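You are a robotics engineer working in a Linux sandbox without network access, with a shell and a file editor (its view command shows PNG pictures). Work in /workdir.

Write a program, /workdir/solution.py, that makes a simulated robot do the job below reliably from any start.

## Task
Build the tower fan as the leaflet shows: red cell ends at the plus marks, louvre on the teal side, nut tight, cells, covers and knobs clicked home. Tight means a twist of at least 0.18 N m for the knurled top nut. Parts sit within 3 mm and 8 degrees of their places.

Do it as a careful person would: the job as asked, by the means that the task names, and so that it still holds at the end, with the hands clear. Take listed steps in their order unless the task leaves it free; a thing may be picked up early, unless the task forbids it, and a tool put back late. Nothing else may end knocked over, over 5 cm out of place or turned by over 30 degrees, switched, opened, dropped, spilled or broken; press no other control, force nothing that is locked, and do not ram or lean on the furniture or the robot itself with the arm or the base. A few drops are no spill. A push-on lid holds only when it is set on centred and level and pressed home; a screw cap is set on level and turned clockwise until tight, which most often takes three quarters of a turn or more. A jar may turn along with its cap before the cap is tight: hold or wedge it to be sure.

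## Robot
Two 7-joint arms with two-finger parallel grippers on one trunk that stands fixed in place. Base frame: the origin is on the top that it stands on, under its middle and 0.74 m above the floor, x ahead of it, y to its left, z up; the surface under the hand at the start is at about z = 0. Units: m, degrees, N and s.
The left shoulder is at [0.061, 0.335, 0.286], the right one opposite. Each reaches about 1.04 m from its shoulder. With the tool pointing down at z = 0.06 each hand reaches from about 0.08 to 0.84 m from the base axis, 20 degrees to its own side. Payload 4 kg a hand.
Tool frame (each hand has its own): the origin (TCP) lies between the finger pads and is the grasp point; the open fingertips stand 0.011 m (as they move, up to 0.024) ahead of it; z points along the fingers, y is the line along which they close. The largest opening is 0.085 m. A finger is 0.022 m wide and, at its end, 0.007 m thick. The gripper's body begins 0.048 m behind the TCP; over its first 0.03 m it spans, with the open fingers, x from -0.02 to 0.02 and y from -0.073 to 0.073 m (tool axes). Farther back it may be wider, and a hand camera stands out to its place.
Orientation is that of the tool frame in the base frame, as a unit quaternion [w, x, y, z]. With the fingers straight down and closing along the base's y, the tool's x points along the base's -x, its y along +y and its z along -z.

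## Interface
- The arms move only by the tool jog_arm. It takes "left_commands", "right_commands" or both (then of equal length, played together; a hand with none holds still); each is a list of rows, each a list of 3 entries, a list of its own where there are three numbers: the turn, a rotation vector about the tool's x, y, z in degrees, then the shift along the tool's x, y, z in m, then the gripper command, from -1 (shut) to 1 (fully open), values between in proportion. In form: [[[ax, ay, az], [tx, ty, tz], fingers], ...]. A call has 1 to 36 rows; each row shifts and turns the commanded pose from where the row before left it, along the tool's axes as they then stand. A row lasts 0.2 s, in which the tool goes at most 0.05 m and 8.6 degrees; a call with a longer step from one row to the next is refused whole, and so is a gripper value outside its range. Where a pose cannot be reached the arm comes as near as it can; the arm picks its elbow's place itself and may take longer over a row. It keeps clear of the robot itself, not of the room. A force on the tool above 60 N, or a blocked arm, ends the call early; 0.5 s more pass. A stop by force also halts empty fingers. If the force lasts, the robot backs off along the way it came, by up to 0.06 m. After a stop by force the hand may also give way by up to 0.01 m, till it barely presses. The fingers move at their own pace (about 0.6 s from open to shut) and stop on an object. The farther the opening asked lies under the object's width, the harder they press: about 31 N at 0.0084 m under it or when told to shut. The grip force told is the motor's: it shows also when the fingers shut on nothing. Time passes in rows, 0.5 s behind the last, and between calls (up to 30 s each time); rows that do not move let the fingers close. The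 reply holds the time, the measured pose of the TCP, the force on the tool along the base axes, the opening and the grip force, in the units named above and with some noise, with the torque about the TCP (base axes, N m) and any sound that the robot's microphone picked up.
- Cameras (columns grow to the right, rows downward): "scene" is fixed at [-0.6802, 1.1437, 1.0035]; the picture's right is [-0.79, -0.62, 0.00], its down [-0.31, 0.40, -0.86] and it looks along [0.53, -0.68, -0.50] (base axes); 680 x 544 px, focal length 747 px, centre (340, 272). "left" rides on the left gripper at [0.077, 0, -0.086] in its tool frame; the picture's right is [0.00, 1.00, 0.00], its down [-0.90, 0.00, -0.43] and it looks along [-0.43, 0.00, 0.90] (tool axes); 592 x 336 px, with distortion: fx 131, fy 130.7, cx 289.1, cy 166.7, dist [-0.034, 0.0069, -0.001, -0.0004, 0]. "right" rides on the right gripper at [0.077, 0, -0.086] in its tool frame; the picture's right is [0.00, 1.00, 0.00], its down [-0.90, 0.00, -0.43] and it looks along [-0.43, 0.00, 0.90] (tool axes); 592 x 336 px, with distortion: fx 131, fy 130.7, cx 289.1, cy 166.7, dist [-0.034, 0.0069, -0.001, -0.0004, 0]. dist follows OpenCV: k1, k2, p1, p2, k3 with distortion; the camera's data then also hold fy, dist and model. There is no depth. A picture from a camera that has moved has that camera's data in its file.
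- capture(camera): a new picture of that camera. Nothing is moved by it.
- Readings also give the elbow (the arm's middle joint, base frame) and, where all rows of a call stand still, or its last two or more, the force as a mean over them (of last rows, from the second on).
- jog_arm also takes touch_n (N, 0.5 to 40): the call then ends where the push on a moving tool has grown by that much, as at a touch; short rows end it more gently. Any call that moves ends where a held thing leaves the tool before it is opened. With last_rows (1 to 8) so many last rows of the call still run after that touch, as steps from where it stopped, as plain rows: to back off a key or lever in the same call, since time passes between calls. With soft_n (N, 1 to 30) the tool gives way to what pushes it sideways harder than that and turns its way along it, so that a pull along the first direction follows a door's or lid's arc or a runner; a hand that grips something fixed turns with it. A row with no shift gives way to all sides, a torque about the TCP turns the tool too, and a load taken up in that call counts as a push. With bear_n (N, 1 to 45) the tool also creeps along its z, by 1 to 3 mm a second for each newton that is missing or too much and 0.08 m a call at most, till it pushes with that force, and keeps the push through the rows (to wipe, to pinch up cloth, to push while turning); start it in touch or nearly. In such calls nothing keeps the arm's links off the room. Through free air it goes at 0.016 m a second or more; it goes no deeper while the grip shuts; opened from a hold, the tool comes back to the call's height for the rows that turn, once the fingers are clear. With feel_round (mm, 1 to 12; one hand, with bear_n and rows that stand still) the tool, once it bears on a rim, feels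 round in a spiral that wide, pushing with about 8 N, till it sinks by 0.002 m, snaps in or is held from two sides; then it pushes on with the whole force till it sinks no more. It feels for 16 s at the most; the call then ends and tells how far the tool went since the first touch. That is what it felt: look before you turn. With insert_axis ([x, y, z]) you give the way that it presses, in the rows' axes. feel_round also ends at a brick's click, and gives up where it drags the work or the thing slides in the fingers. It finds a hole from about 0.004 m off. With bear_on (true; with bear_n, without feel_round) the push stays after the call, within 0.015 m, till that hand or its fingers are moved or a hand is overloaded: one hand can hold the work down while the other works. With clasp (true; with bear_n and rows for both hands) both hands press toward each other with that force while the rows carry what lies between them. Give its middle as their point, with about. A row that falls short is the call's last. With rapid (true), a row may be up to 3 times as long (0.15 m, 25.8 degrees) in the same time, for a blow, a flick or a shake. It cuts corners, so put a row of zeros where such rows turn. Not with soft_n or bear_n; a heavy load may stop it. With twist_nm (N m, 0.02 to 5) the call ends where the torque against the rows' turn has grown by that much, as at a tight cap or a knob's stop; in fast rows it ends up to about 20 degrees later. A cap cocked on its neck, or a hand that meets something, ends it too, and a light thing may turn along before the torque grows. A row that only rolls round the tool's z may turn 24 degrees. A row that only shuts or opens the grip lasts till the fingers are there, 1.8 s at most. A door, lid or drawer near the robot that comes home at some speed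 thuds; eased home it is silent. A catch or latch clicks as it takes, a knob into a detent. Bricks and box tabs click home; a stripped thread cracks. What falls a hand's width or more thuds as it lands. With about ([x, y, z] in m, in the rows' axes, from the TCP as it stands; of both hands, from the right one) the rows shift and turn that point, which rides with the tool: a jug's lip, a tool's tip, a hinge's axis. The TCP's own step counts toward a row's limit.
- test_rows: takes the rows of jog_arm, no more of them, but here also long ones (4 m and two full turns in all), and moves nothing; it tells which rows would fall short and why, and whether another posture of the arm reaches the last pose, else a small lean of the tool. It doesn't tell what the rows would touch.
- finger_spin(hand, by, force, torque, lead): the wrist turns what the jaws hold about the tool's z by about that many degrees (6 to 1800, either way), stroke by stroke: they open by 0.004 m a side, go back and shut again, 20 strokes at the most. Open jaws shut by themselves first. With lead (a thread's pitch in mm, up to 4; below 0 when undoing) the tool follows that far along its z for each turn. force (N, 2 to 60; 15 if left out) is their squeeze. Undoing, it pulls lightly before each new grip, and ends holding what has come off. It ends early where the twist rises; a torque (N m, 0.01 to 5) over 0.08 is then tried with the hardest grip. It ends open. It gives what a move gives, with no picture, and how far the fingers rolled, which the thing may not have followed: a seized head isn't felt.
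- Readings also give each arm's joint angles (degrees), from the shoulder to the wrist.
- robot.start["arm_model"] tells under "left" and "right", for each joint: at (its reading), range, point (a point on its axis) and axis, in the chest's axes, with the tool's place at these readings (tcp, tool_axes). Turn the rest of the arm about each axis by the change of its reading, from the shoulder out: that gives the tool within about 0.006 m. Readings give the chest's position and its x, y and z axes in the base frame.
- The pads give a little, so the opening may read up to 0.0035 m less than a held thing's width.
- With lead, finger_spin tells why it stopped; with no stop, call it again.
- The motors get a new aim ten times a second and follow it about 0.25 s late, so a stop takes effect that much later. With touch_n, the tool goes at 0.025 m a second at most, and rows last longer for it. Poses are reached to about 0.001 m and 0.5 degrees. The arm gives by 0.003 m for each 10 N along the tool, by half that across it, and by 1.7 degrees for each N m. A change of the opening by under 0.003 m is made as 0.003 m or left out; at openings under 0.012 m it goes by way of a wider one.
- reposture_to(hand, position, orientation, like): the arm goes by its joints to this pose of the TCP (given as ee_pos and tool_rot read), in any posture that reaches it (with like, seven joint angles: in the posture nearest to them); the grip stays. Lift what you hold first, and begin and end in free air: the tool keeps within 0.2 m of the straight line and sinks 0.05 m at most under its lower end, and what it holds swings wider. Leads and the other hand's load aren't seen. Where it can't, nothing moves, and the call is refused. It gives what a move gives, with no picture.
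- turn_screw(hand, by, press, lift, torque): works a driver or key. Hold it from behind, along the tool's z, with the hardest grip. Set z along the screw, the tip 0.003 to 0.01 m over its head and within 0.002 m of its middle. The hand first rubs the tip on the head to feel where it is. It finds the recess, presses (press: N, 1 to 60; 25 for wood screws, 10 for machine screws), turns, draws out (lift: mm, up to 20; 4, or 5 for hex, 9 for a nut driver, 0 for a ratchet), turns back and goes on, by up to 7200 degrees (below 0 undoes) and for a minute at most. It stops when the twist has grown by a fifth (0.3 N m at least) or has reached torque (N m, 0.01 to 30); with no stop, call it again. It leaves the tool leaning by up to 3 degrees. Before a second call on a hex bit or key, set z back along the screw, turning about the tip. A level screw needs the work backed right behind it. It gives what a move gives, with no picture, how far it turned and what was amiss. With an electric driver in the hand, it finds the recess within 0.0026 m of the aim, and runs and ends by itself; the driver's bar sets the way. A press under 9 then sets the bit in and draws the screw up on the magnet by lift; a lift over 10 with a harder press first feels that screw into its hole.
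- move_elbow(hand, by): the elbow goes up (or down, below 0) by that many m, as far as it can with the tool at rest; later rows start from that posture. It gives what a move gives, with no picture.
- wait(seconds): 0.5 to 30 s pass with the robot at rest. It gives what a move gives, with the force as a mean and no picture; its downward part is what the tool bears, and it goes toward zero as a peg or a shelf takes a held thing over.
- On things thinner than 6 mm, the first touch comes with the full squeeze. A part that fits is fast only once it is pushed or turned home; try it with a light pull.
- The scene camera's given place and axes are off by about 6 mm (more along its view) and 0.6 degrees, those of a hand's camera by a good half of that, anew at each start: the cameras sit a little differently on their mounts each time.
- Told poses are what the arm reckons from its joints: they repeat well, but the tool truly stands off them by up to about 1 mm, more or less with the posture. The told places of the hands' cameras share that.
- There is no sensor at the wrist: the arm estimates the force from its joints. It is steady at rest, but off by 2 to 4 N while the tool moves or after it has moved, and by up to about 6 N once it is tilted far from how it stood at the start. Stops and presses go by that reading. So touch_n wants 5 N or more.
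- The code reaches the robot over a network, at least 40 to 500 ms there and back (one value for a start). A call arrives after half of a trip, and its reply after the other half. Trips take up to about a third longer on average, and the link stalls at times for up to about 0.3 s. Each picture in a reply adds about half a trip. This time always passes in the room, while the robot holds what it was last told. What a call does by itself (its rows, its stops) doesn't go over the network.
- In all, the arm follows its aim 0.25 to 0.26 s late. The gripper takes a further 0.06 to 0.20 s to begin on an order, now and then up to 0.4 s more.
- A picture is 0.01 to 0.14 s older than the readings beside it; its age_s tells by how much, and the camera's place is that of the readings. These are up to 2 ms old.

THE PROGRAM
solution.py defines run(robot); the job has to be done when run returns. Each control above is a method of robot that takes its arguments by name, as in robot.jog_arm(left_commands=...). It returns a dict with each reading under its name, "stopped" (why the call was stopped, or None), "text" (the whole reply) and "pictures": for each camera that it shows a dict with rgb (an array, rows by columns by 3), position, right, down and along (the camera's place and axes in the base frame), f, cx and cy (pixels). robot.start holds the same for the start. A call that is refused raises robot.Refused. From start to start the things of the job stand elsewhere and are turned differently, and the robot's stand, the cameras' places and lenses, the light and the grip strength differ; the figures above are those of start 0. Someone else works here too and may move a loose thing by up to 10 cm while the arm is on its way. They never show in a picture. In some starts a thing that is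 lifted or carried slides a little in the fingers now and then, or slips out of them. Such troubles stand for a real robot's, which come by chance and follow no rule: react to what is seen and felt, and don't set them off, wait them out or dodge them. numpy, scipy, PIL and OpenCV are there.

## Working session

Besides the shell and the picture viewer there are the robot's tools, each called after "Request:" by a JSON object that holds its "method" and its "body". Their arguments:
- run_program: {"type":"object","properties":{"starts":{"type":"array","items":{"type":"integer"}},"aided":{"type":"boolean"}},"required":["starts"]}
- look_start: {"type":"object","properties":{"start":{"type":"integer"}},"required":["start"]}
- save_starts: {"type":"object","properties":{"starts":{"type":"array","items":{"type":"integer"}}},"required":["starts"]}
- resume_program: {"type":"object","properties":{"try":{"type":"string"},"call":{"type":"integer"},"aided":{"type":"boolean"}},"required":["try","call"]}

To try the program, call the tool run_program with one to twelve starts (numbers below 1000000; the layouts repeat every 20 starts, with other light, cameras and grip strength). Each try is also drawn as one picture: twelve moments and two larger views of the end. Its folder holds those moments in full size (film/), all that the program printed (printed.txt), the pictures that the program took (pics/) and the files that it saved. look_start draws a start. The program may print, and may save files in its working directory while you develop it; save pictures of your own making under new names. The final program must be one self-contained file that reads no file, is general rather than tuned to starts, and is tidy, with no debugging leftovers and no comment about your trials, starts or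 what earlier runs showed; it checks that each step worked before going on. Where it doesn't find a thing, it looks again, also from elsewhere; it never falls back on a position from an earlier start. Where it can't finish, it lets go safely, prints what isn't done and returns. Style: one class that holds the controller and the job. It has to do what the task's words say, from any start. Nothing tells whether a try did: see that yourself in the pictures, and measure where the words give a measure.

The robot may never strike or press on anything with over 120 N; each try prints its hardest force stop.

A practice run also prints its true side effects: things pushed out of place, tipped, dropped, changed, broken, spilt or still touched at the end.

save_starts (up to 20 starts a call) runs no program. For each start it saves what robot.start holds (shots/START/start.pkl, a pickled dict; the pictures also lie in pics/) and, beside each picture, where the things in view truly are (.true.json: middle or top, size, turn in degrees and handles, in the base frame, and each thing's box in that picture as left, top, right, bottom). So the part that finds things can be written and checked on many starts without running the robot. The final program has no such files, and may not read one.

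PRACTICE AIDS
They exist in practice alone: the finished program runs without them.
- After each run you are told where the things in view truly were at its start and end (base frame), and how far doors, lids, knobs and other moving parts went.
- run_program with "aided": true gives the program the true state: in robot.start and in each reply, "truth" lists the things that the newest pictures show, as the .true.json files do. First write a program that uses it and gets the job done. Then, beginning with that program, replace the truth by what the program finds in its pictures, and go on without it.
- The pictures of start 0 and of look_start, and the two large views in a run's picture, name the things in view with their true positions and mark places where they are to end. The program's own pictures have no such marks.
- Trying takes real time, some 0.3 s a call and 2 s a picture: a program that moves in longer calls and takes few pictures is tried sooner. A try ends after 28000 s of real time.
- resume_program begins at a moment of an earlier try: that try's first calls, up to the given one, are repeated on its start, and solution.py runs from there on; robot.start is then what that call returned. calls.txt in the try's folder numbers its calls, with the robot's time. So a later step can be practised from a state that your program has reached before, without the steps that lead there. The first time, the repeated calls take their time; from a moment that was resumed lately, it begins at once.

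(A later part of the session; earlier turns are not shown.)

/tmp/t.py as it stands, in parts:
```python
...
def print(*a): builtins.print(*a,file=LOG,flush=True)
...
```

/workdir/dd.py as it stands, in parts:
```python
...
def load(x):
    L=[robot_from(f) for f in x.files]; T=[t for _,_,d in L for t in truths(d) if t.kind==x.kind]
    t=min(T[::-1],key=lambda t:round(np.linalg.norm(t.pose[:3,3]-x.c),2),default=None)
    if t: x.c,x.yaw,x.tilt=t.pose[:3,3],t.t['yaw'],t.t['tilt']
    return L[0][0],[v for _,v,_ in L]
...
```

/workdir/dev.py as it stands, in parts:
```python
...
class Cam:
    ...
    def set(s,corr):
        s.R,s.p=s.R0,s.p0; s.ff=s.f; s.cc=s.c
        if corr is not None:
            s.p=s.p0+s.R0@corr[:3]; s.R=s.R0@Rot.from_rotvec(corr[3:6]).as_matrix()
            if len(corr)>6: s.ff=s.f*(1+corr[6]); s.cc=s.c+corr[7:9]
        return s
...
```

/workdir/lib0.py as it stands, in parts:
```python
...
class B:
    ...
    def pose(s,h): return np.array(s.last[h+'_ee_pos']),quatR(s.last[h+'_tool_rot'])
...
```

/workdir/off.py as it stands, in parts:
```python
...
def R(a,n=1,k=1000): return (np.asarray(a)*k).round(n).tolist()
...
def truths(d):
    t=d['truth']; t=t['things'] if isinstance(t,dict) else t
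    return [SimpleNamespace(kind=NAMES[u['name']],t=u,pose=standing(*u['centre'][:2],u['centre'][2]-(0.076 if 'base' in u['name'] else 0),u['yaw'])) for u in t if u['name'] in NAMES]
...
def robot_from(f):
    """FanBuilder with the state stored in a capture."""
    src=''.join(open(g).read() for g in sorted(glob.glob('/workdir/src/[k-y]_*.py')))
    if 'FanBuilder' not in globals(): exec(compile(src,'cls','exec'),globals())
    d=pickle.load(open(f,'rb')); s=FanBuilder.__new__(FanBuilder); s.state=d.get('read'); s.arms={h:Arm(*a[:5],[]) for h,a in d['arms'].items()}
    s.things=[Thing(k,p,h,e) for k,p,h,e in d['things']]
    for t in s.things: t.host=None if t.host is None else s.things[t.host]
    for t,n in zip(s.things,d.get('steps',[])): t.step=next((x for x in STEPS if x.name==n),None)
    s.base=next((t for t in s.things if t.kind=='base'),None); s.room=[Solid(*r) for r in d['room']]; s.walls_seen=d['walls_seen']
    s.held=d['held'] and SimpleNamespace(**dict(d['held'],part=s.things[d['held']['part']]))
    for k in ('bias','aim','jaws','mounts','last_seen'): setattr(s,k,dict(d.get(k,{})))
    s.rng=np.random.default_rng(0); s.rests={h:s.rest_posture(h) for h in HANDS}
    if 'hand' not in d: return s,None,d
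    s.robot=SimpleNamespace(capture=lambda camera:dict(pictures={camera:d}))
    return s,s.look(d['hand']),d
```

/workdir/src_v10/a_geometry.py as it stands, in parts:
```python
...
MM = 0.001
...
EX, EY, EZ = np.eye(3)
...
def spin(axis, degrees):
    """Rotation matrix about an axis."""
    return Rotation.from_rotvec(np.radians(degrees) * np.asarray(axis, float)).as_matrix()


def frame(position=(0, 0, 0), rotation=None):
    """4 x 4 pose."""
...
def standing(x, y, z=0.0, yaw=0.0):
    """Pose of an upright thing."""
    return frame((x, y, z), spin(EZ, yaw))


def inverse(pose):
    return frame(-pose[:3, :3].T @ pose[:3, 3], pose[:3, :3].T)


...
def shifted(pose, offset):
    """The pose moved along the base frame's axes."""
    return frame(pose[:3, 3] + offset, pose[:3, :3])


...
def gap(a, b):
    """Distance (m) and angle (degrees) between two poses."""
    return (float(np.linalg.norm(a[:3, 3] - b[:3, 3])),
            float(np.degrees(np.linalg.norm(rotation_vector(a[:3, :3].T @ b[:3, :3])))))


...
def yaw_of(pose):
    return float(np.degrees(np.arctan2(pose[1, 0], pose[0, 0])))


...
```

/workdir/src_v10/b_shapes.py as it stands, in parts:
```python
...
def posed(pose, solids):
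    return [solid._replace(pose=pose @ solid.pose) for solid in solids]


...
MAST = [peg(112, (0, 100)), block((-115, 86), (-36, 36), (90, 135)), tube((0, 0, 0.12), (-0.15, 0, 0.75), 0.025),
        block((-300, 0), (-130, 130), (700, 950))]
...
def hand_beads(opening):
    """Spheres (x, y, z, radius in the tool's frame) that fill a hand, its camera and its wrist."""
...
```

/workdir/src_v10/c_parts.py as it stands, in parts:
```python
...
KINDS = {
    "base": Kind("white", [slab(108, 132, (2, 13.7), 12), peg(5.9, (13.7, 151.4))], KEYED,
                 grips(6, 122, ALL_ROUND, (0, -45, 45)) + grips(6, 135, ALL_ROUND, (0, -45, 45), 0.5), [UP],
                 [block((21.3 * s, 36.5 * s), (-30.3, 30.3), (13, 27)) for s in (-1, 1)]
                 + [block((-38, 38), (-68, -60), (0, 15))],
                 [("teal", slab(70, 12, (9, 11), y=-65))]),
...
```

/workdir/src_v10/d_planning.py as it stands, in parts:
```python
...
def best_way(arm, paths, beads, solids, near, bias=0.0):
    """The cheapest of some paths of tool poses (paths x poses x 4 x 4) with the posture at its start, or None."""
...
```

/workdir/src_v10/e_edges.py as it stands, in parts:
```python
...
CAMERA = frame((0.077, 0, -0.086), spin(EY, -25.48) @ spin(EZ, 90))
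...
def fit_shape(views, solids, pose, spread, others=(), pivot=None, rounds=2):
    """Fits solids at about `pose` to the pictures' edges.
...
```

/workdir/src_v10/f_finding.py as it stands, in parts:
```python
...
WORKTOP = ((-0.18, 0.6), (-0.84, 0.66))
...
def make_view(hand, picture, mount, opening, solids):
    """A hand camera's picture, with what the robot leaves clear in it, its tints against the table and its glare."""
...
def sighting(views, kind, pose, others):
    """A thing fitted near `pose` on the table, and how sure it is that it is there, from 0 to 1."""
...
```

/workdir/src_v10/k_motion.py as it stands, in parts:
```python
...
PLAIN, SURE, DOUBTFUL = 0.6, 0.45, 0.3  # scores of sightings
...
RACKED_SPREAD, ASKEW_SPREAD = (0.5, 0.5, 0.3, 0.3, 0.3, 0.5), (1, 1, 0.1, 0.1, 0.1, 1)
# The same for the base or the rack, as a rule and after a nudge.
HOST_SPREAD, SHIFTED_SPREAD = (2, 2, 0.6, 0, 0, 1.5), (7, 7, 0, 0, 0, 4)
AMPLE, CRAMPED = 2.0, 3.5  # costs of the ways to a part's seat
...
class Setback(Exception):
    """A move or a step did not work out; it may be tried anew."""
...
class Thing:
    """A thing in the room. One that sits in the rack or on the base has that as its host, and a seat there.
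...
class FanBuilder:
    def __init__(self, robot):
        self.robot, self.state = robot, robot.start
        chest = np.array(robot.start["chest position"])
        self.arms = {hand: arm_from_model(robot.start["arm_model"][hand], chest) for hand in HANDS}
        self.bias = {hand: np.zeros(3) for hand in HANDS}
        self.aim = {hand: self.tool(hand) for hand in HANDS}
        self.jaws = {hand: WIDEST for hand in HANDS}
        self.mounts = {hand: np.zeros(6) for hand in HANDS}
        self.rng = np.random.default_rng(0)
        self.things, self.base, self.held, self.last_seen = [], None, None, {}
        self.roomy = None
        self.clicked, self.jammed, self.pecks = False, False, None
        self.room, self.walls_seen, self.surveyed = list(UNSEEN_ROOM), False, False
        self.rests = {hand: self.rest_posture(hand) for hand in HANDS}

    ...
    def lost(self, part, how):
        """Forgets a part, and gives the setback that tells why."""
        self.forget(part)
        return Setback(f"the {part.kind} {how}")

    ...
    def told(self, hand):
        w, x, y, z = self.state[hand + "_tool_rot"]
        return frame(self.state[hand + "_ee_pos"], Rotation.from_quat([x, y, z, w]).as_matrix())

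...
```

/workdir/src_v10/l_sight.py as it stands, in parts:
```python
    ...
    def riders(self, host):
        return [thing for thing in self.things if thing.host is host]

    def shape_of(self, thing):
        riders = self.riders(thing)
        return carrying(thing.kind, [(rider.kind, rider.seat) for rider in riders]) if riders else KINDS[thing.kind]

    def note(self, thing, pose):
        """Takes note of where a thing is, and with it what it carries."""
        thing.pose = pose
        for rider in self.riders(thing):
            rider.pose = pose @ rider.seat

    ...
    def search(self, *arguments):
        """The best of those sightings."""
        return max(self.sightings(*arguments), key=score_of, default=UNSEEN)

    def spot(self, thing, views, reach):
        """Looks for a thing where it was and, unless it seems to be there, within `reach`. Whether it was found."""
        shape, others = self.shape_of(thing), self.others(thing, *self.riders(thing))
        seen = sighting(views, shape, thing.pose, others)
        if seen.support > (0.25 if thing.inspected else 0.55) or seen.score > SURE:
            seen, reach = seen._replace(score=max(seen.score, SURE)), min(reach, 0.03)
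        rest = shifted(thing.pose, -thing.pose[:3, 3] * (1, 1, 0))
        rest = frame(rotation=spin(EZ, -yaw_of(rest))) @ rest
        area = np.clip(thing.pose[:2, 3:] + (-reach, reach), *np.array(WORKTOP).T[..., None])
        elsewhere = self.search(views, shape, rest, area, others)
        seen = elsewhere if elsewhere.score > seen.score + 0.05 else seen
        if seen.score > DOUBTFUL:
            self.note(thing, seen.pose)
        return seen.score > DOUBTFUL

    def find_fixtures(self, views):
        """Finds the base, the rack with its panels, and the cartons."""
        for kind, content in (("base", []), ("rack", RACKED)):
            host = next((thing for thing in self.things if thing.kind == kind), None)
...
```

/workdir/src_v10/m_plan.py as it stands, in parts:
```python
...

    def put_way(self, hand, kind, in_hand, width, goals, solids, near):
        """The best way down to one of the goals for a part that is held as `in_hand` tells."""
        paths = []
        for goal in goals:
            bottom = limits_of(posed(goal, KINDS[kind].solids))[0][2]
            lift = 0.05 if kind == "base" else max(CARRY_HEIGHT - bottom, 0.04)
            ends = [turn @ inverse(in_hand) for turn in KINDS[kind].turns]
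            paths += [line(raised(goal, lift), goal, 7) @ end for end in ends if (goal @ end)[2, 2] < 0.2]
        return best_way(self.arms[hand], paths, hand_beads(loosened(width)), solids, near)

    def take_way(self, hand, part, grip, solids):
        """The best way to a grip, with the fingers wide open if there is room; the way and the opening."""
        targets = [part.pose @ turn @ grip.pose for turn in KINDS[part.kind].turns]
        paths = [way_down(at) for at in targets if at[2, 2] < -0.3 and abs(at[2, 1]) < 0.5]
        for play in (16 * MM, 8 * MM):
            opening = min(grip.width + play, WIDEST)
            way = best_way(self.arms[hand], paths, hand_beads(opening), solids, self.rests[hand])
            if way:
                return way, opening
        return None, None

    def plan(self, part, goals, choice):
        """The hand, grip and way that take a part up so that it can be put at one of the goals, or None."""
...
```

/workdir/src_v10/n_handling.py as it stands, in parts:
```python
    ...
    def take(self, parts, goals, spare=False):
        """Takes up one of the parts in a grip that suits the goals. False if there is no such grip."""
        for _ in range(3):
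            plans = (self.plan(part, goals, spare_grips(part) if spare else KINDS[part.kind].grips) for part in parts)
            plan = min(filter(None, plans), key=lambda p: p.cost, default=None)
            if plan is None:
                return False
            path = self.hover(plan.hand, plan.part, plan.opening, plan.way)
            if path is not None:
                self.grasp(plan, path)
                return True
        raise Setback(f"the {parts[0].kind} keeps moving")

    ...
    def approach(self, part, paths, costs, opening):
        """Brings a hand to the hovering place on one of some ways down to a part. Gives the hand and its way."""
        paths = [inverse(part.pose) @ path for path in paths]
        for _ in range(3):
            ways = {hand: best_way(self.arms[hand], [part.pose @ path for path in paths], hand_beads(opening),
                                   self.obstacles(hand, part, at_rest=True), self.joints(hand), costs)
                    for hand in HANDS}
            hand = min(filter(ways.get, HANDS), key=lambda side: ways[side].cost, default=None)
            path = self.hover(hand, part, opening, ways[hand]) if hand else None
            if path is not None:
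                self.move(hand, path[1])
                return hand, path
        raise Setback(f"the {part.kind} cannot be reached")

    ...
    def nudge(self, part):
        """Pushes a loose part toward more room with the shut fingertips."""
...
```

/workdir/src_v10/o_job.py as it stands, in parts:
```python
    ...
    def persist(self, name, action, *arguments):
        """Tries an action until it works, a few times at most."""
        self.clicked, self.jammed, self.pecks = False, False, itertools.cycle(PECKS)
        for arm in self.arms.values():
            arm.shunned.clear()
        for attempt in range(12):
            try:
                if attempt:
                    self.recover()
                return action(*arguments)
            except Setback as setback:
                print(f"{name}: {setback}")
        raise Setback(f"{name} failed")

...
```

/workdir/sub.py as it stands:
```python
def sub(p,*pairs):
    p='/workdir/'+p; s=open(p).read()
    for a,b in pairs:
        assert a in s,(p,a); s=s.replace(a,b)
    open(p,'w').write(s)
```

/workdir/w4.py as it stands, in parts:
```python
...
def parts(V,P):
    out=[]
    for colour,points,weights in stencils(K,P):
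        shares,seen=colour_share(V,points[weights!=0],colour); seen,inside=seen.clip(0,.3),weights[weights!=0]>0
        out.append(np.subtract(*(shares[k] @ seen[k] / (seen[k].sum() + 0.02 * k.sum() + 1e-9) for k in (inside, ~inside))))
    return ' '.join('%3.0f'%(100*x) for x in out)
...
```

View /workdir/v/a.png

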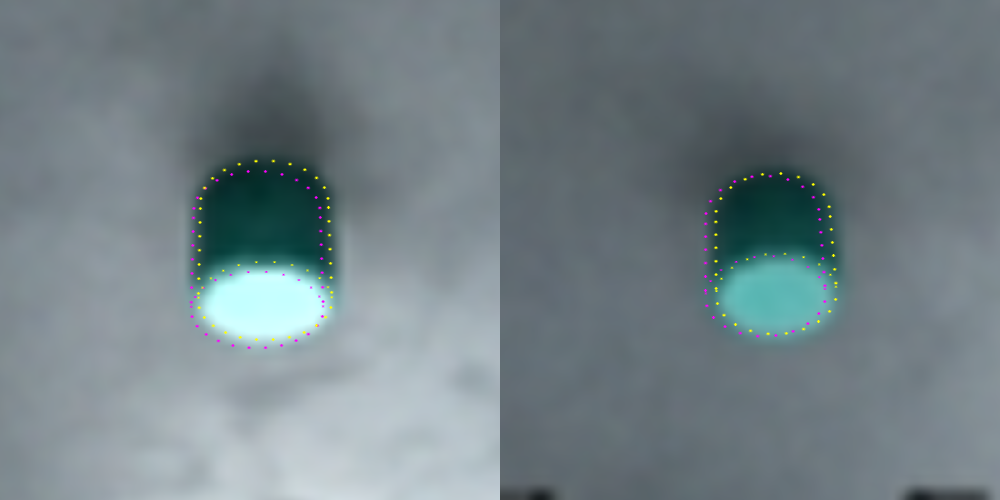

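```bash
cd /workdir && sed -n 95,239p src/e_edges.py
```

```text
        normals += [arc, np.tile(normal, (count, 1))]
    return np.vstack(points), np.vstack(normals)


def outline(solid, eye, spacing):
    """Points on the edges of a solid that face an eye, their tangents, and which of them are on its silhouette."""
    eye = apply(inverse(solid.pose), eye)
    ring, normals = perimeter(solid, spacing)
    facing = ((eye[:2] - ring) * normals).sum(1) > 0
    rows = []
    for sign in (1, -1):
        lid = sign * eye[2] > solid.half[2]
        height = np.full(len(ring), sign * solid.half[2])
        rows.append(np.column_stack([ring, height, -normals[:, 1], normals[:, 0], 0 * height, facing != lid])
                    [facing | lid])
    count = int(np.ceil(2 * solid.half[2] / spacing))
    heights = ((np.arange(count) + 0.5) / count * 2 - 1) * solid.half[2]
    turning = facing != np.roll(facing, -1)
    sharp = facing & ((normals * np.roll(normals, -1, 0)).sum(1) < 0.5)
    for k in np.flatnonzero(turning | sharp):
        between = normals[k] + normals[(k + 1) % len(ring)]
        centre = np.sign(between) * (solid.half[:2] - solid.radius)
        away = eye[:2] - centre
        share = min(solid.radius / np.linalg.norm(away), 1)
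        across = np.array([-away[1], away[0]]) * np.sqrt(1 - share ** 2)
        x, y = centre + solid.radius * unit(share * away + across * np.sign(across @ between))
        rows.append(np.array([(x, y, z, 0, 0, 1, turning[k]) for z in heights]))
    rows = np.vstack(rows)
    return apply(solid.pose, rows[:, :3]), rows[:, 3:6] @ solid.pose[:3, :3].T, rows[:, 6] > 0


def visible_outline(view, solids, others, spacing=2.0):
    """The edge points of solids that a view can show, about `spacing` pixels apart."""
    eye = view.pose[:3, 3]
    spacing *= np.linalg.norm(solids[0].pose[:3, 3] - eye) / view.lens[0]
    points, tangents, rim = map(np.concatenate, zip(*(outline(solid, eye, spacing) for solid in solids)))
    keep = in_picture(view, project(view, points))
    keep[keep] = ~hidden(points[keep], eye, solids + others + view.solids, view.beads)
    return points[keep], tangents[keep], rim[keep]


def measure(view, solids, others, reach):
    """The picture's contrast across each visible edge point of the solids, up to `reach` pixels from it."""
    points, tangents, rim = visible_outline(view, solids, others)
    pixels = project(view, points)
    slopes = np.stack([project(view, points + 1e-4 * axis) - pixels for axis in np.eye(3)], -1) / 1e-4
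    along = unit((slopes @ tangents[..., None])[..., 0])
    across = along[:, ::-1] * (1, -1)
    offsets = np.arange(-np.ceil(reach) - 1, np.ceil(reach) + 1.1, 0.5)
    lines = pixels[:, None] + offsets[:, None] * across[:, None]
    profile = sum(sample(view.image, lines + shift * along[:, None]) for shift in (-0.8, 0, 0.8)) / 3
    slope = gaussian_filter1d(profile, 1.0, axis=1, order=1, mode="nearest") * 2
    grey = slope.mean(2, keepdims=True)
    slope = np.sqrt(grey[..., 0] ** 2 + 2 * ((slope - grey) ** 2).mean(2))
    before, after = np.roll(slope, 1, 1), np.roll(slope, -1, 1)
    is_peak = (slope > before) & (slope >= after) & (np.abs(offsets) < offsets[-1] - 0.7)
    peaks = np.where(is_peak, offsets + 0.25 * (after - before) / (2 * slope - before - after + 1e-6), 99.0)
    return Edges(points, (across[:, None] @ slopes)[:, 0], rim, offsets, slope ** 2 / (slope ** 2 + 7.0 ** 2), peaks)


def leverage(edges, pivot):
    """By how many pixels each edge point moves across its edge for a twist in the pivot's axes."""
    turn = np.cross(edges.points - pivot[:3, 3], edges.pull)
    return np.hstack([edges.pull @ pivot[:3, :3], turn @ pivot[:3, :3]])


def nearest_peaks(edges, expected, window):
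    """For each edge point the likeliest contrast peak near its expected offset, and how much that counts."""
    weights = edges.strength * np.exp(-0.5 * ((edges.peaks - expected[:, None]) / window) ** 2)
    best = (np.arange(len(weights)), weights.argmax(1))
    return edges.peaks[best], weights[best] * np.where(edges.rim, 1.0, 0.5)


def merits(edges, offsets):
    """How well each set of offsets (sets x points) lies on contrast peaks."""
    closeness = np.exp(-0.5 * ((edges.peaks[:, None] - edges.offsets[:, None]) / 0.8) ** 2)
    table = (edges.strength[:, None] * closeness).max(2) * np.where(edges.rim, 1.0, 0.5)[:, None]
    index = np.rint(2 * (offsets - edges.offsets[0])).astype(int).clip(0, len(edges.offsets) - 1)
    return table[np.arange(len(table)), index].sum(1)


def settle(edge_sets, levers, start, sigma, prior):
    """The parameters, from `start` on, that bring the edge points onto peaks; `prior` and `sigma` hold them."""
    values = start
    for window in (1.3, 1.0, 0.7, 0.6):
        normal, right = np.eye(len(sigma)), prior / sigma
        for edges, lever in zip(edge_sets, levers):
            peaks, weights = nearest_peaks(edges, lever @ values, window)
            weighted = (lever * sigma).T * weights / 0.6 ** 2
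            normal, right = normal + weighted @ (lever * sigma), right + weighted @ peaks
        values = np.linalg.solve(normal, right) * sigma
    return values


def fit_shape(views, solids, pose, spread, others=(), pivot=None, rounds=2):
    """Fits solids at about `pose` to the pictures' edges.

    `spread` is how far it may be off along and about the pivot's axes (mm and degrees).
    """
    sigma = np.r_[np.multiply(spread[:3], MM), np.radians(spread[3:])] + 1e-7
    pivot = frame(pose[:3, 3]) if pivot is None else pivot
    in_pivot, total = inverse(pivot) @ pose, np.zeros(6)
    size = max(np.linalg.norm(apply(in_pivot, s.pose[:3, 3])) + np.linalg.norm(s.half) for s in solids)
    slack = 2 * max(sigma[:3].max(), size * sigma[3:].max())
    for attempt in range(rounds):
        reaches = [2 if attempt else min(2 + slack * v.lens[0] / gap(v.pose, pose)[0], 14) for v in views]
        edge_sets = [measure(view, posed(pose, solids), list(others), reach) for view, reach in zip(views, reaches)]
        levers = [leverage(edges, twisted(pivot, total)) for edges in edge_sets]
        twist = np.zeros(6)
        if not attempt:
            merit = sum(merits(edges, (DRAWS * sigma) @ lever.T) for edges, lever in zip(edge_sets, levers))
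            twist = DRAWS[np.argmax(merit - 0.4 * ((DRAWS * (sigma > 1e-6)) ** 2).sum(1))] * sigma
        twist = settle(edge_sets, levers, twist, sigma, -total)
        total = total + twist
        pose = twisted(pivot, total) @ in_pivot
    found = np.concatenate([nearest_peaks(e, lever @ twist, 0.7)[1][e.rim] for e, lever in zip(edge_sets, levers)])
    return Fit(pose, float(found.sum() / (len(found) + 3)), float(found.sum() / (len(found) + 19)))


def shows_at(view, solids, pose, others):
    """Whether a picture shows the solids at `pose` rather than a little way off."""
    close = fit_shape([view], solids, pose, (0.7, 0.7, 1.5, 0.7, 0.7, 0.5), others)
    wide = fit_shape([view], solids, pose, (5, 5, 1.5, 3, 3, 3), others, rounds=3)
    return wide.evidence < close.evidence + 0.07 or gap(wide.pose, pose)[0] < 4 * MM


def fit_mount(views, solids, pose, others=()):
    """A hand camera's offset on its mount and the pose of an upright thing, from several views of that thing."""
    sigma = np.r_[3 * MM, 3 * MM, 6 * MM, np.radians([0.35] * 3), np.full(2, 10 * MM), np.radians(3)]
    total = np.zeros(9)
    for attempt in range(5):
        views = [view._replace(pose=twisted(view.told, total[:6])) for view in views]
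        edge_sets = [measure(view, posed(pose, solids), list(others), 2 if attempt else 9) for view in views]
        levers = [np.hstack([-leverage(edges, view.pose), leverage(edges, frame(pose[:3, 3]))[:, [0, 1, 5]]])
                  for edges, view in zip(edge_sets, views)]
        change = np.zeros(9)
        if not attempt:
            draws = np.random.default_rng(2).normal(size=(6000, 9)) * sigma * np.r_[[0.7] * 6, [0.3] * 3]
            change = draws[np.argmax(sum(merits(e, draws @ lever.T) for e, lever in zip(edge_sets, levers)))]
        change = settle(edge_sets, levers, change, sigma, -total)
        total += change
        pose = shifted(frame(pose[:3, 3], spin(EZ, np.degrees(change[8])) @ pose[:3, :3]), np.r_[change[6:8], 0])
    support = [nearest_peaks(e, lever @ change, 0.7)[1][e.rim].sum() / (e.rim.sum() + 1)
               for e, lever in zip(edge_sets, levers)]
    return total[:6], pose, sorted(support)[1]
```

```bash
cd /workdir && sed -n '95,260p' runs/043_start209/calls.txt | awk '{printf "%s:%s ", $1, substr($4,1,3)} END {print ""}'; ls runs/043_start209/pics | grep png | awk -F_ '$1>90 && $1<270' | tr '\n' ' '; cat sq.py
```

```text
95:jog 96:jog 97:jog 98:jog 99:cap 100:jog 101:jog 102:cap 103:jog 104:jog 105:jog 106:jog 107:cap 108:jog 109:jog 110:jog 111:cap 112:jog 113:jog 114:jog 115:jog 116:jog 117:jog 118:jog 119:jog 120:jog 121:jog 122:jog 123:jog 124:jog 125:jog 126:jog 127:jog 128:jog 129:jog 130:cap 131:rep 132:jog 133:cap 134:rep 135:jog 136:cap 137:jog 138:jog 139:cap 140:jog 141:rep 142:jog 143:cap 144:rep 145:jog 146:jog 147:cap 148:jog 149:jog 150:cap 151:rep 152:jog 153:jog 154:cap 155:rep 156:jog 157:cap 158:rep 159:jog 160:jog 161:cap 162:jog 163:jog 164:cap 165:rep 166:jog 167:cap 168:jog 169:jog 170:jog 171:jog 172:cap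 173:jog 174:rep 175:jog 176:cap 177:jog 178:jog 179:jog 180:jog 181:rep 182:jog 183:cap 184:jog 185:jog 186:jog 187:jog 188:cap 189:jog 190:jog 191:jog 192:rep 193:jog 194:jog 195:cap 196:jog 197:jog 198:jog 199:jog 200:cap 201:jog 202:jog 203:jog 204:jog 205:cap 206:jog 207:jog 208:jog 209:jog 210:jog 211:jog 212:cap 213:jog 214:jog 215:jog 216:jog 217:jog 218:jog 219:jog 220:cap 221:jog 222:jog 223:cap 224:jog 225:jog 226:jog 227:jog 228:jog 229:jog 230:jog 231:jog 232:jog 233:cap 234:jog 235:jog 236:jog 237:jog 238:jog 239:jog 240:jog 241:jog 242:cap 243:jog 244:jog 245:jog 246:jog 247:jog 248:jog 249:jog 250:jog 251:cap 252:jog 253:jog 254:cap 255:jog 256:jog 257:cap 258:jog 259:jog 260:jog 
098_left.png 112_right.png 121_right.png 124_right.png 130_right.png 134_right.png 156_left.png 159_left.png 162_left.png 165_left.png 170_left.png 174_left.png 178_left.png 182_right.png 185_right.png 190_right.png 193_right.png 196_right.png 202_right.png 206_right.png 214_right.png 219_right.png 227_left.png 232_left.png 237_left.png 245_right.png 253_right.png 257_right.png 267_right.png # sq.py RUN x,y,yaw pics... : pictures with the base's outline at a fixed pose
exec(open('/workdir/off.py').read())
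import json
run=glob.glob('runs/'+sys.argv[1]+'*')[0]; x,y,yaw=eval(sys.argv[2]); base=standing(x,y,0,yaw); A=[]
for n in sys.argv[3:]:
    f=glob.glob(f'{run}/pics/{n}_*.json')[0]
    j=json.load(open(f)); v=SimpleNamespace(pose=frame(j['position'],np.column_stack([j[k] for k in ('right','down','along')])),lens=(j['f'],j['fy'],j['cx'],j['cy'],*j['dist']))
    im=cv2.resize(np.array(Image.open(f[:-4]+'png').convert('RGB')),None,fx=2,fy=2,interpolation=cv2.INTER_CUBIC)
    q=project(v,apply(base,np.array([(54,66,14),(54,-66,14),(-54,-66,14),(-54,66,14)])*MM))*2+.5
    cv2.polylines(im,[q.round().astype(np.int32)],True,(255,0,255),1)
    c=cv2.getRectSubPix(im,(380,380),tuple(map(float,project(v,apply(base,[[0,0,.08]]))[0]*2)))
    cv2.putText(c,n,(5,25),0,.8,(255,255,0),2); A.append(c)
tile(A,4,'v/a.png')
```

```bash
cd /workdir && export OMP_NUM_THREADS=1 OPENBLAS_NUM_THREADS=1 && python sq.py 043_start209 0.198,-0.208,67 098 121 124 130 134 253 257 267; sed -n '101,128p' runs/043_start209/calls.txt | tr '\n' ';'
```

```text
101 242.0 s jog_arm;102 242.1 s capture;103 243.4 s jog_arm;104 244.6 s jog_arm;105 248.3 s jog_arm;106 249.5 s jog_arm;107 249.6 s capture;108 251.0 s jog_arm;109 253.9 s jog_arm;110 255.1 s jog_arm;111 255.2 s capture;112 256.4 s jog_arm;113 260.2 s jog_arm;114 261.2 s jog_arm;115 262.2 s jog_arm;116 263.2 s jog_arm;117 264.2 s jog_arm;118 266.3 s jog_arm;119 267.5 s jog_arm;120 275.4 s jog_arm;121 283.1 s jog_arm;122 288.2 s jog_arm;123 289.6 s jog_arm;124 290.8 s jog_arm;125 292.2 s jog_arm;126 295.4 s jog_arm;127 297.6 s jog_arm;128 300.7 s jog_arm;
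```

View /workdir/v/a.png

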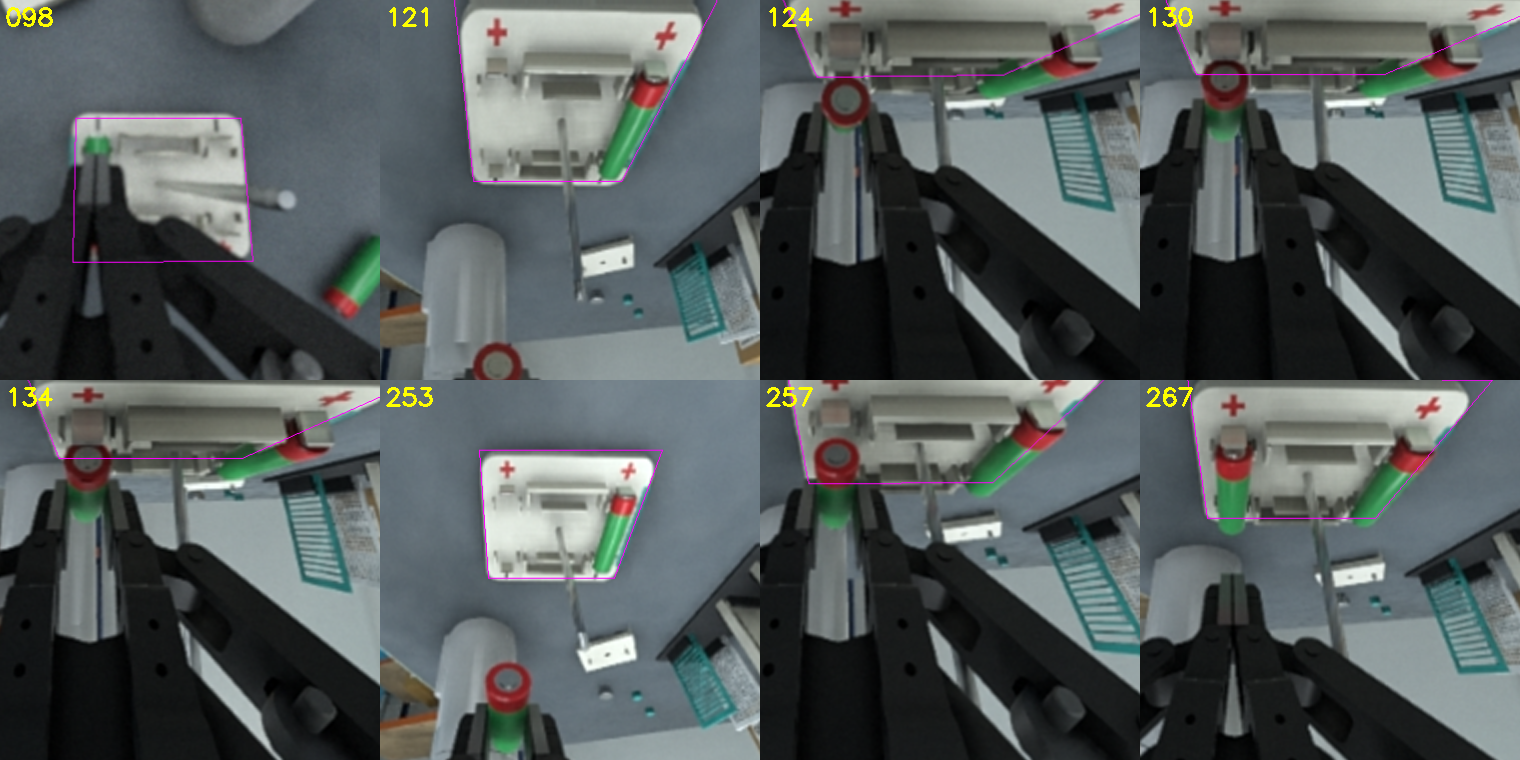

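```bash
cd /workdir && export OMP_NUM_THREADS=1 OPENBLAS_NUM_THREADS=1 && ls runs/043_start209/pics | grep png | awk -F_ '$1>540' | tr '\n' ' '; grep -n -E "finger_spin" runs/043_start209/calls.txt | tr '\n' ';'; python sq.py 043_start209 0.198,-0.208,67 $(ls runs/043_start209/pics | grep png | awk -F_ '$1>590 {print $1}' | head -12)
```

```text
549_right.png 557_right.png 560_right.png 572_left.png 582_right.png 590_right.png 593_right.png 606_left.png 618_right.png 626_right.png 629_right.png 642_left.png 667_right.png 675_right.png 678_right.png 690_left.png 703_right.png 712_right.png 715_right.png 728_left.png 732_left.png 584:584 1176.0 s finger_spin;595:595 1216.4 s finger_spin;597:597 1248.8 s finger_spin;599:599 1281.3 s finger_spin;601:601 1314.0 s finger_spin;603:603 1354.0 s finger_spin;605:605 1369.4 s finger_spin;607:607 1382.0 s finger_spin;
```

View /workdir/v/a.png

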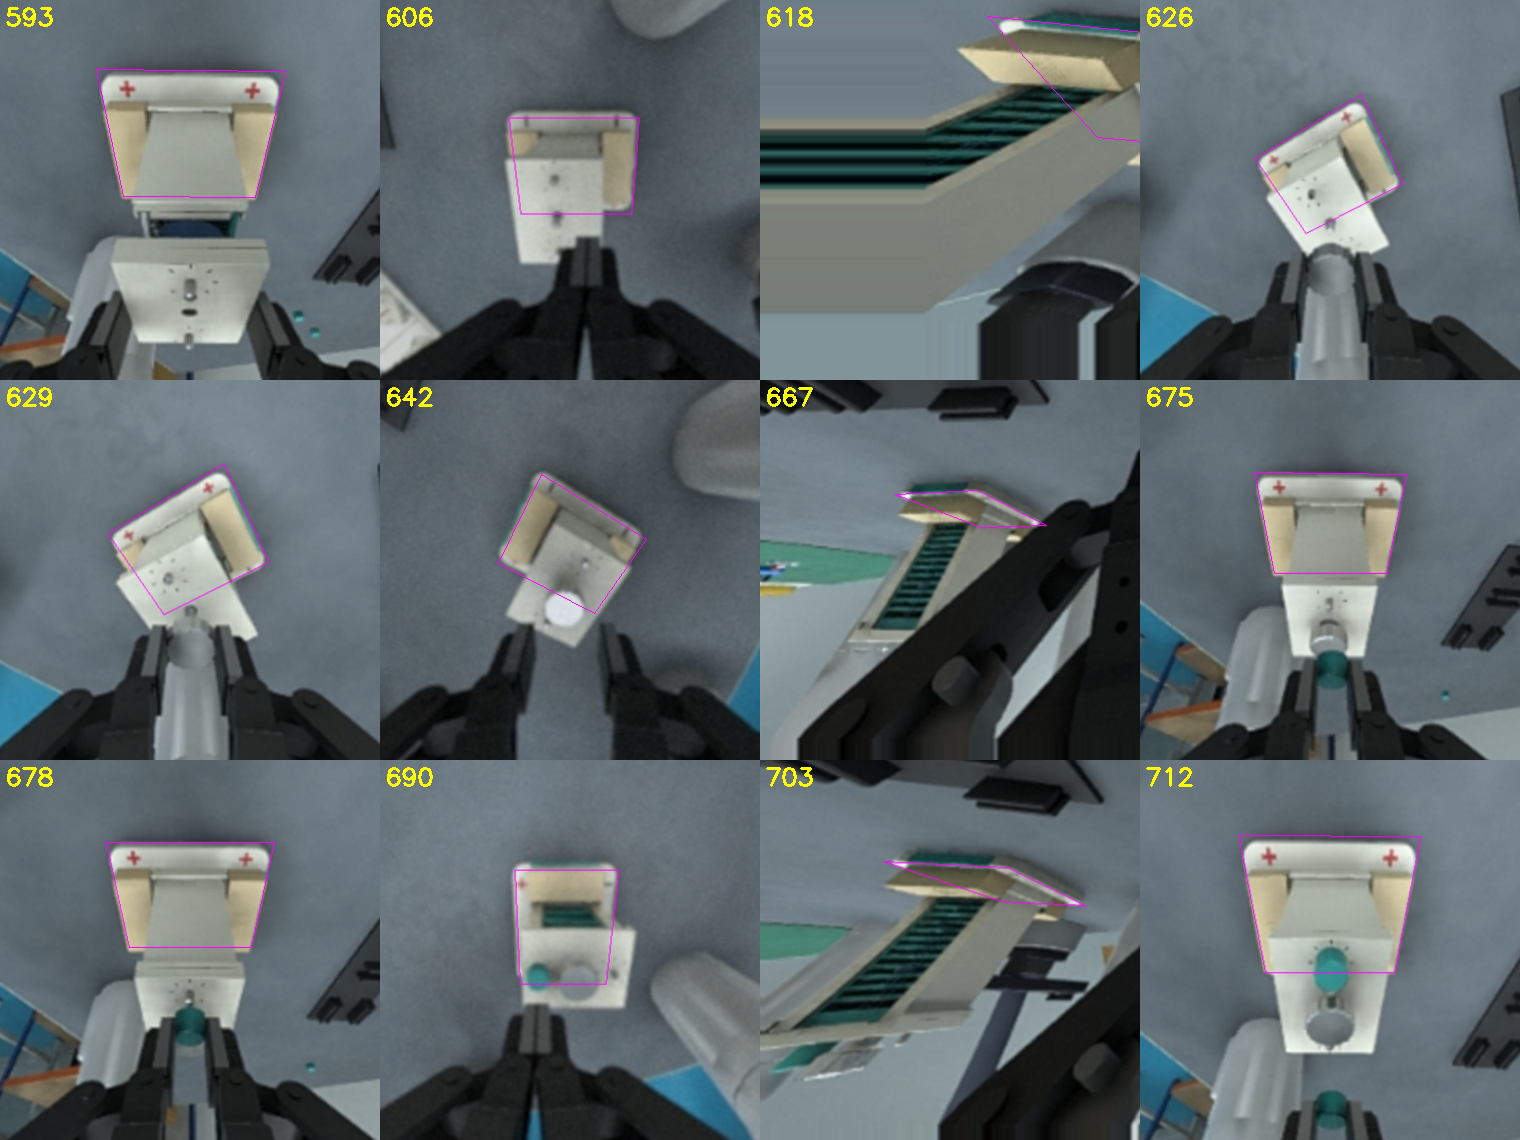

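```bash
cd /workdir && export OMP_NUM_THREADS=1 OPENBLAS_NUM_THREADS=1 && sed -n '655,690p' runs/043_start209/calls.txt | tr '\n' ';'; python sq.py 043_start209 0.198,-0.208,67 712 715 728 732
```

```text
655 1473.6 s jog_arm;656 1476.9 s reposture_to;657 1478.1 s jog_arm;658 1478.2 s capture;659 1479.2 s jog_arm;660 1481.5 s jog_arm;661 1481.6 s capture;662 1482.8 s jog_arm;663 1484.0 s jog_arm;664 1485.5 s jog_arm;665 1501.7 s jog_arm;666 1502.5 s jog_arm;667 1504.6 s jog_arm;668 1505.8 s jog_arm;669 1507.0 s jog_arm;670 1511.2 s reposture_to;671 1515.6 s jog_arm;672 1518.0 s jog_arm;673 1520.4 s jog_arm;674 1520.5 s capture;675 1522.6 s jog_arm;676 1523.6 s jog_arm;677 1525.2 s jog_arm;678 1525.3 s capture;679 1526.4 s jog_arm;680 1527.2 s jog_arm;681 1533.3 s jog_arm;682 1534.6 s jog_arm;683 1535.8 s jog_arm;684 1537.2 s jog_arm;685 1538.2 s jog_arm;686 1541.0 s jog_arm;687 1545.0 s jog_arm;688 1547.4 s reposture_to;
```

View /workdir/v/a.png

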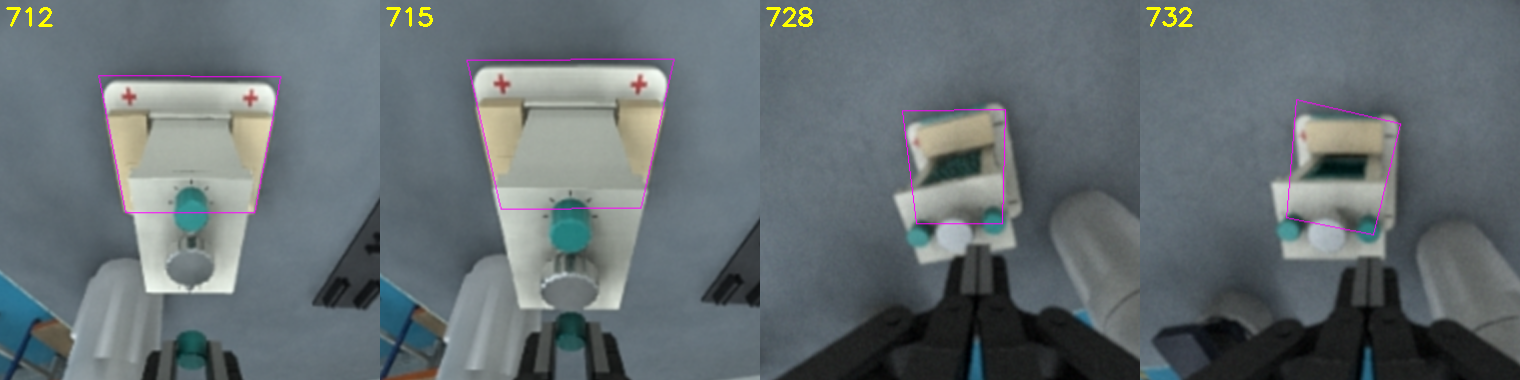

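```bash
cd /workdir && export OMP_NUM_THREADS=1 OPENBLAS_NUM_THREADS=1 && cat > y6.py <<'E'
exec(open('/workdir/off.py').read())
def spot2(self,thing,views,reach,mode):
    shape, others = self.shape_of(thing), self.others(thing, *self.riders(thing))
    seen = sighting(views, shape, thing.pose, others)
    there=seen.support > 0.55 or seen.score > SURE
    if there: seen, reach = seen._replace(score=max(seen.score, SURE)), min(reach, 0.03)
    rest = shifted(thing.pose, -thing.pose[:3, 3] * (1, 1, 0))
    rest = frame(rotation=spin(EZ, -yaw_of(rest))) @ rest
    area = np.clip(thing.pose[:2, 3:] + (-reach, reach), *np.array(WORKTOP).T[..., None])
    el = self.search(views, shape, rest, area, others)
    old = el if el.score > seen.score + 0.05 else seen
    new = el if el.score > seen.score + 0.05 and not (there and el.support<seen.support-0.1) else seen
    out=[old,new]
    for g in (old,new):
        w=fit_shape(views,shape.solids,g.pose,(7,7,0,0,0,4),others+posed(g.pose,shape.extras)); w=sighting(views,shape,w.pose,others)
        out.append(g._replace(pose=w.pose) if w.support>g.support+0.12 else g)
    return [g.pose if g.score>DOUBTFUL else None for g in out]
rng=np.random.default_rng(0); stat={}
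for f in sorted(glob.glob(sys.argv[1])):
    kind=f[:-4].split('_')[-1]
    if kind not in ('knob','nut','drum','motor','cell','cover','plate'): continue
    s,v,d=robot_from(f)
    if s.held: continue
    T=v.told@inverse(CAMERA); c=[t for t in s.things if t.kind==kind and not t.host and not t.askew]
    if not c: continue
    p=min(c,key=lambda t:gap(t.pose,T)[0]); tr=[t for t in truths(d) if t.kind==kind and gap(t.pose,p.pose)[0]<0.008]
    if not tr or gap(p.pose,T)[0]>0.1: continue
    P=p.pose.copy()
    for dist in (0,0.012,0.05):
        a=rng.uniform(0,360); p.pose=shifted(P,spin(EZ,a)@EX*dist)
        r=['-' if q is None else 'o' if np.linalg.norm((q-tr[0].pose)[:2,3])<0.0045 and (kind!='cell' or q[:3,0]@P[:3,0]>.9) else 'W' for q in spot2(s,p,[v],.13,0)]
        k=(kind,dist); stat.setdefault(k,[0,0,0,0,0]); stat[k][0]+=1
        for i,x in enumerate(r): stat[k][i+1]+=x!='o'
        if len(set(r))>1: print(f[5:],dist,''.join(r),flush=True)
for k in sorted(stat): print(k,stat[k])
E
(timeout 560 python y6.py 'runs/032*/cap*_take_*.pkl' > /tmp/a.txt &  timeout 560 python y6.py 'runs/031*/cap*_take_*.pkl' > /tmp/b.txt; wait); cat /tmp/a.txt /tmp/b.txt
```

```text
032_start182/cap_0543_take_knob.pkl 0.012 WWoo
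('cell', 0) [25, 0, 0, 0, 0]
('cell', 0.012) [25, 0, 0, 0, 0]
('cell', 0.05) [25, 0, 0, 0, 0]
('cover', 0) [26, 0, 0, 0, 0]
('cover', 0.012) [26, 0, 0, 0, 0]
('cover', 0.05) [26, 0, 0, 0, 0]
('drum', 0) [36, 0, 0, 0, 0]
('drum', 0.012) [36, 2, 2, 2, 2]
('drum', 0.05) [36, 2, 2, 2, 2]
('knob', 0) [16, 0, 0, 0, 0]
('knob', 0.012) [16, 1, 1, 0, 0]
('knob', 0.05) [16, 0, 0, 0, 0]
('motor', 0) [12, 0, 0, 0, 0]
('motor', 0.012) [12, 0, 0, 0, 0]
('motor', 0.05) [12, 0, 0, 0, 0]
('nut', 0) [21, 0, 0, 0, 0]
('nut', 0.012) [21, 0, 0, 0, 0]
('nut', 0.05) [21, 0, 0, 0, 0]
('plate', 0) [13, 0, 0, 0, 0]
('plate', 0.012) [13, 0, 0, 0, 0]
('plate', 0.05) [13, 0, 0, 0, 0]
('cell', 0) [26, 0, 0, 0, 0]
('cell', 0.012) [26, 0, 0, 0, 0]
('cell', 0.05) [26, 0, 0, 0, 0]
('cover', 0) [26, 0, 0, 0, 0]
('cover', 0.012) [26, 0, 0, 0, 0]
('cover', 0.05) [26, 0, 0, 0, 0]
('drum', 0) [36, 0, 0, 0, 0]
('drum', 0.012) [36, 1, 1, 1, 1]
('drum', 0.05) [36, 1, 1, 1, 1]
('knob', 0) [17, 0, 0, 0, 0]
('knob', 0.012) [17, 0, 0, 0, 0]
('knob', 0.05) [17, 0, 0, 0, 0]
('motor', 0) [12, 0, 0, 0, 0]
('motor', 0.012) [12, 0, 0, 0, 0]
('motor', 0.05) [12, 0, 0, 0, 0]
('nut', 0) [20, 0, 0, 0, 0]
('nut', 0.012) [20, 0, 0, 0, 0]
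('nut', 0.05) [20, 0, 0, 0, 0]
('plate', 0) [13, 0, 0, 0, 0]
('plate', 0.012) [13, 0, 0, 0, 0]
('plate', 0.05) [13, 0, 0, 0, 0]
```

```bash
cd /workdir && export OMP_NUM_THREADS=1 OPENBLAS_NUM_THREADS=1 && python - <<'E'
from sub import sub
sub('src/l_sight.py',('''        seen = elsewhere if elsewhere.score > seen.score + 0.05 else seen
        if seen.score > DOUBTFUL:
            self.note(thing, seen.pose)
        return seen.score > DOUBTFUL
''','''        seen = elsewhere if elsewhere.score > seen.score + 0.05 else seen
        if seen.score < DOUBTFUL:
            return False
        rough = fit_shape(views, shape.solids, seen.pose, SHIFTED_SPREAD, others + posed(seen.pose, shape.extras))
        sharper = sighting(views, shape, rough.pose, others)  # glare misleads the colours, but not the edges
        self.note(thing, sharper.pose if sharper.support > seen.support + 0.12 else seen.pose)
        return True
'''))
sub('src/k_motion.py',('''# The same for the base or the rack, as a rule and after a nudge.
''','''# The same for the base or the rack, and for anything that has been nudged.
'''),('''        self.clicked, self.jammed, self.pecks = False, False, None
''','''        self.clicked, self.jammed, self.pecks, self.attempt = False, False, None, 0
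'''))
sub('src/m_plan.py',('''    def put_way(self, hand, kind, in_hand, width, goals, solids, near):
''','''    def whims(self, count):
        """Random costs for some ways. They grow as tries fail, so that a new try differs from the last ones."""
        return self.rng.uniform(0, 0.5 * np.clip(self.attempt - 1, 0, 3), count)

    def put_way(self, hand, kind, in_hand, width, goals, solids, near):
'''),('''way = best_way(self.arms[hand], paths, hand_beads(opening), solids, self.rests[hand])''',
'''way = best_way(self.arms[hand], paths, hand_beads(opening), solids, self.rests[hand], self.whims(len(paths)))'''))
sub('src/n_handling.py',('''        raise Setback(f"the {parts[0].kind} keeps moving")''','''        raise self.lost(plan.part, "keeps moving")'''),
('''        paths = [inverse(part.pose) @ path for path in paths]
''','''        paths, costs = [inverse(part.pose) @ path for path in paths], costs + self.whims(len(paths))
'''))
sub('src/o_job.py',('''        for attempt in range(12):
            try:
                if attempt:
''','''        for self.attempt in range(12):
            try:
                if self.attempt:
'''))
E
grep -n "def forget" -A6 src/k_motion.py; awk 'length>120 {print FILENAME": "$0}' src/*.py
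sed -i 's/s.rng=np.random.default_rng(0);/s.rng=np.random.default_rng(0); s.attempt=0;/' off.py
cat > y5.py <<'E'
exec(open('/workdir/off.py').read())
import json
s,_,_=robot_from('runs/042_start204/cap_0435_take_nut.pkl'); s.room=s.room[:1]
for n in (550,554,558,614,618):
    f=f'runs/043_start214/pics/{n}_right'; j=json.load(open(f+'.json')); j['rgb']=np.array(Image.open(f+'.png').convert('RGB'))
    v=make_view('right',j,np.zeros(6),0.032,list(MAST)); out=[]
    for P in ((74,-490),(84,-500),(77,-503),(62,-480),(30,-520)):
        k=Thing('knob',standing(P[0]*MM,P[1]*MM,.007,0)); s.things=[k]; out.append((s.spot(k,[v],.13),R(k.pose[:2,3],0)))
    print(n,out)
E
python y5.py
```

```text
82:    def forget(self, part):
83-        """Forgets a part, but for where it was last."""
84-        if part.kind in SEARCH_ORDER:
85-            self.things.remove(part)
86-            self.last_seen[part.kind] = part.pose[:3, 3]
87-
88-    def lost(self, part, how):
src/m_plan.py:             way = best_way(self.arms[hand], paths, hand_beads(opening), solids, self.rests[hand], self.whims(len(paths)))
550 [(True, [84.0, -500.0]), (True, [84.0, -500.0]), (True, [84.0, -500.0]), (True, [84.0, -500.0]), (True, [84.0, -500.0])]
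554 [(True, [73.0, -491.0]), (True, [73.0, -491.0]), (True, [73.0, -491.0]), (True, [73.0, -491.0]), (True, [73.0, -491.0])]
558 [(True, [84.0, -501.0]), (True, [84.0, -501.0]), (True, [84.0, -501.0]), (True, [84.0, -501.0]), (True, [84.0, -501.0])]
614 [(True, [84.0, -501.0]), (True, [84.0, -501.0]), (True, [84.0, -501.0]), (True, [84.0, -501.0]), (True, [84.0, -501.0])]
618 [(True, [73.0, -491.0]), (True, [73.0, -491.0]), (True, [73.0, -491.0]), (True, [73.0, -491.0]), (True, [73.0, -491.0])]
```

```bash
cd /workdir && export OMP_NUM_THREADS=1 OPENBLAS_NUM_THREADS=1 && grep -n "^DRAWS" -B1 -A2 src/e_edges.py; cat > y7.py <<'E'
exec(open('/workdir/off.py').read())
import json
K=KINDS['knob']
for n in (550,558):
    f=f'runs/043_start214/pics/{n}_right'; j=json.load(open(f+'.json')); j['rgb']=np.array(Image.open(f+'.png').convert('RGB'))
    v=make_view('right',j,np.zeros(6),0.032,list(MAST)); P=standing(.084,-.5004,.007,0)
    for sp in (5,7,10,14):
        w=fit_shape([v],K.solids,P,(sp,sp,0,0,0,4)); print(n,sp,R(w.pose[:2,3]),round(w.support,2))
    for a in range(0,360,60):
        g=sighting([v],K,shifted(P,spin(EZ,a)@EX*.009),[]); print('   ',a,R(g.pose[:2,3]),round(g.support,2),round(g.score,2))
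E
python y7.py
```

```text
8-CAMERA = frame((0.077, 0, -0.086), spin(EY, -25.48) @ spin(EZ, 90))
9:DRAWS = np.random.default_rng(1).normal(size=(1500, 6)).clip(-2.2, 2.2) * np.linspace(0, 1, 1500)[:, None] ** 0.2
10-
11-
550 5 [83.9, -500.4] 0.44
550 7 [83.9, -500.4] 0.44
550 10 [83.9, -500.4] 0.46
550 14 [83.9, -500.4] 0.46
    0 [84.1, -500.4] 0.45 0.61
    60 [90.8, -486.9] 0.23 0.0
    120 [74.6, -491.9] 0.74 0.43
    180 [74.6, -491.9] 0.73 0.43
    240 [81.1, -503.1] 0.29 0.41
    300 [85.2, -501.4] 0.31 0.49
558 5 [83.8, -500.5] 0.43
558 7 [83.8, -500.5] 0.43
558 10 [83.8, -500.5] 0.43
558 14 [74.6, -491.8] 0.74
    0 [84.3, -501.0] 0.41 0.59
    60 [90.9, -487.0] 0.24 0.0
    120 [74.6, -491.8] 0.74 0.45
    180 [74.6, -491.9] 0.73 0.45
    240 [83.6, -501.1] 0.43 0.6
    300 [85.0, -501.5] 0.34 0.52
```

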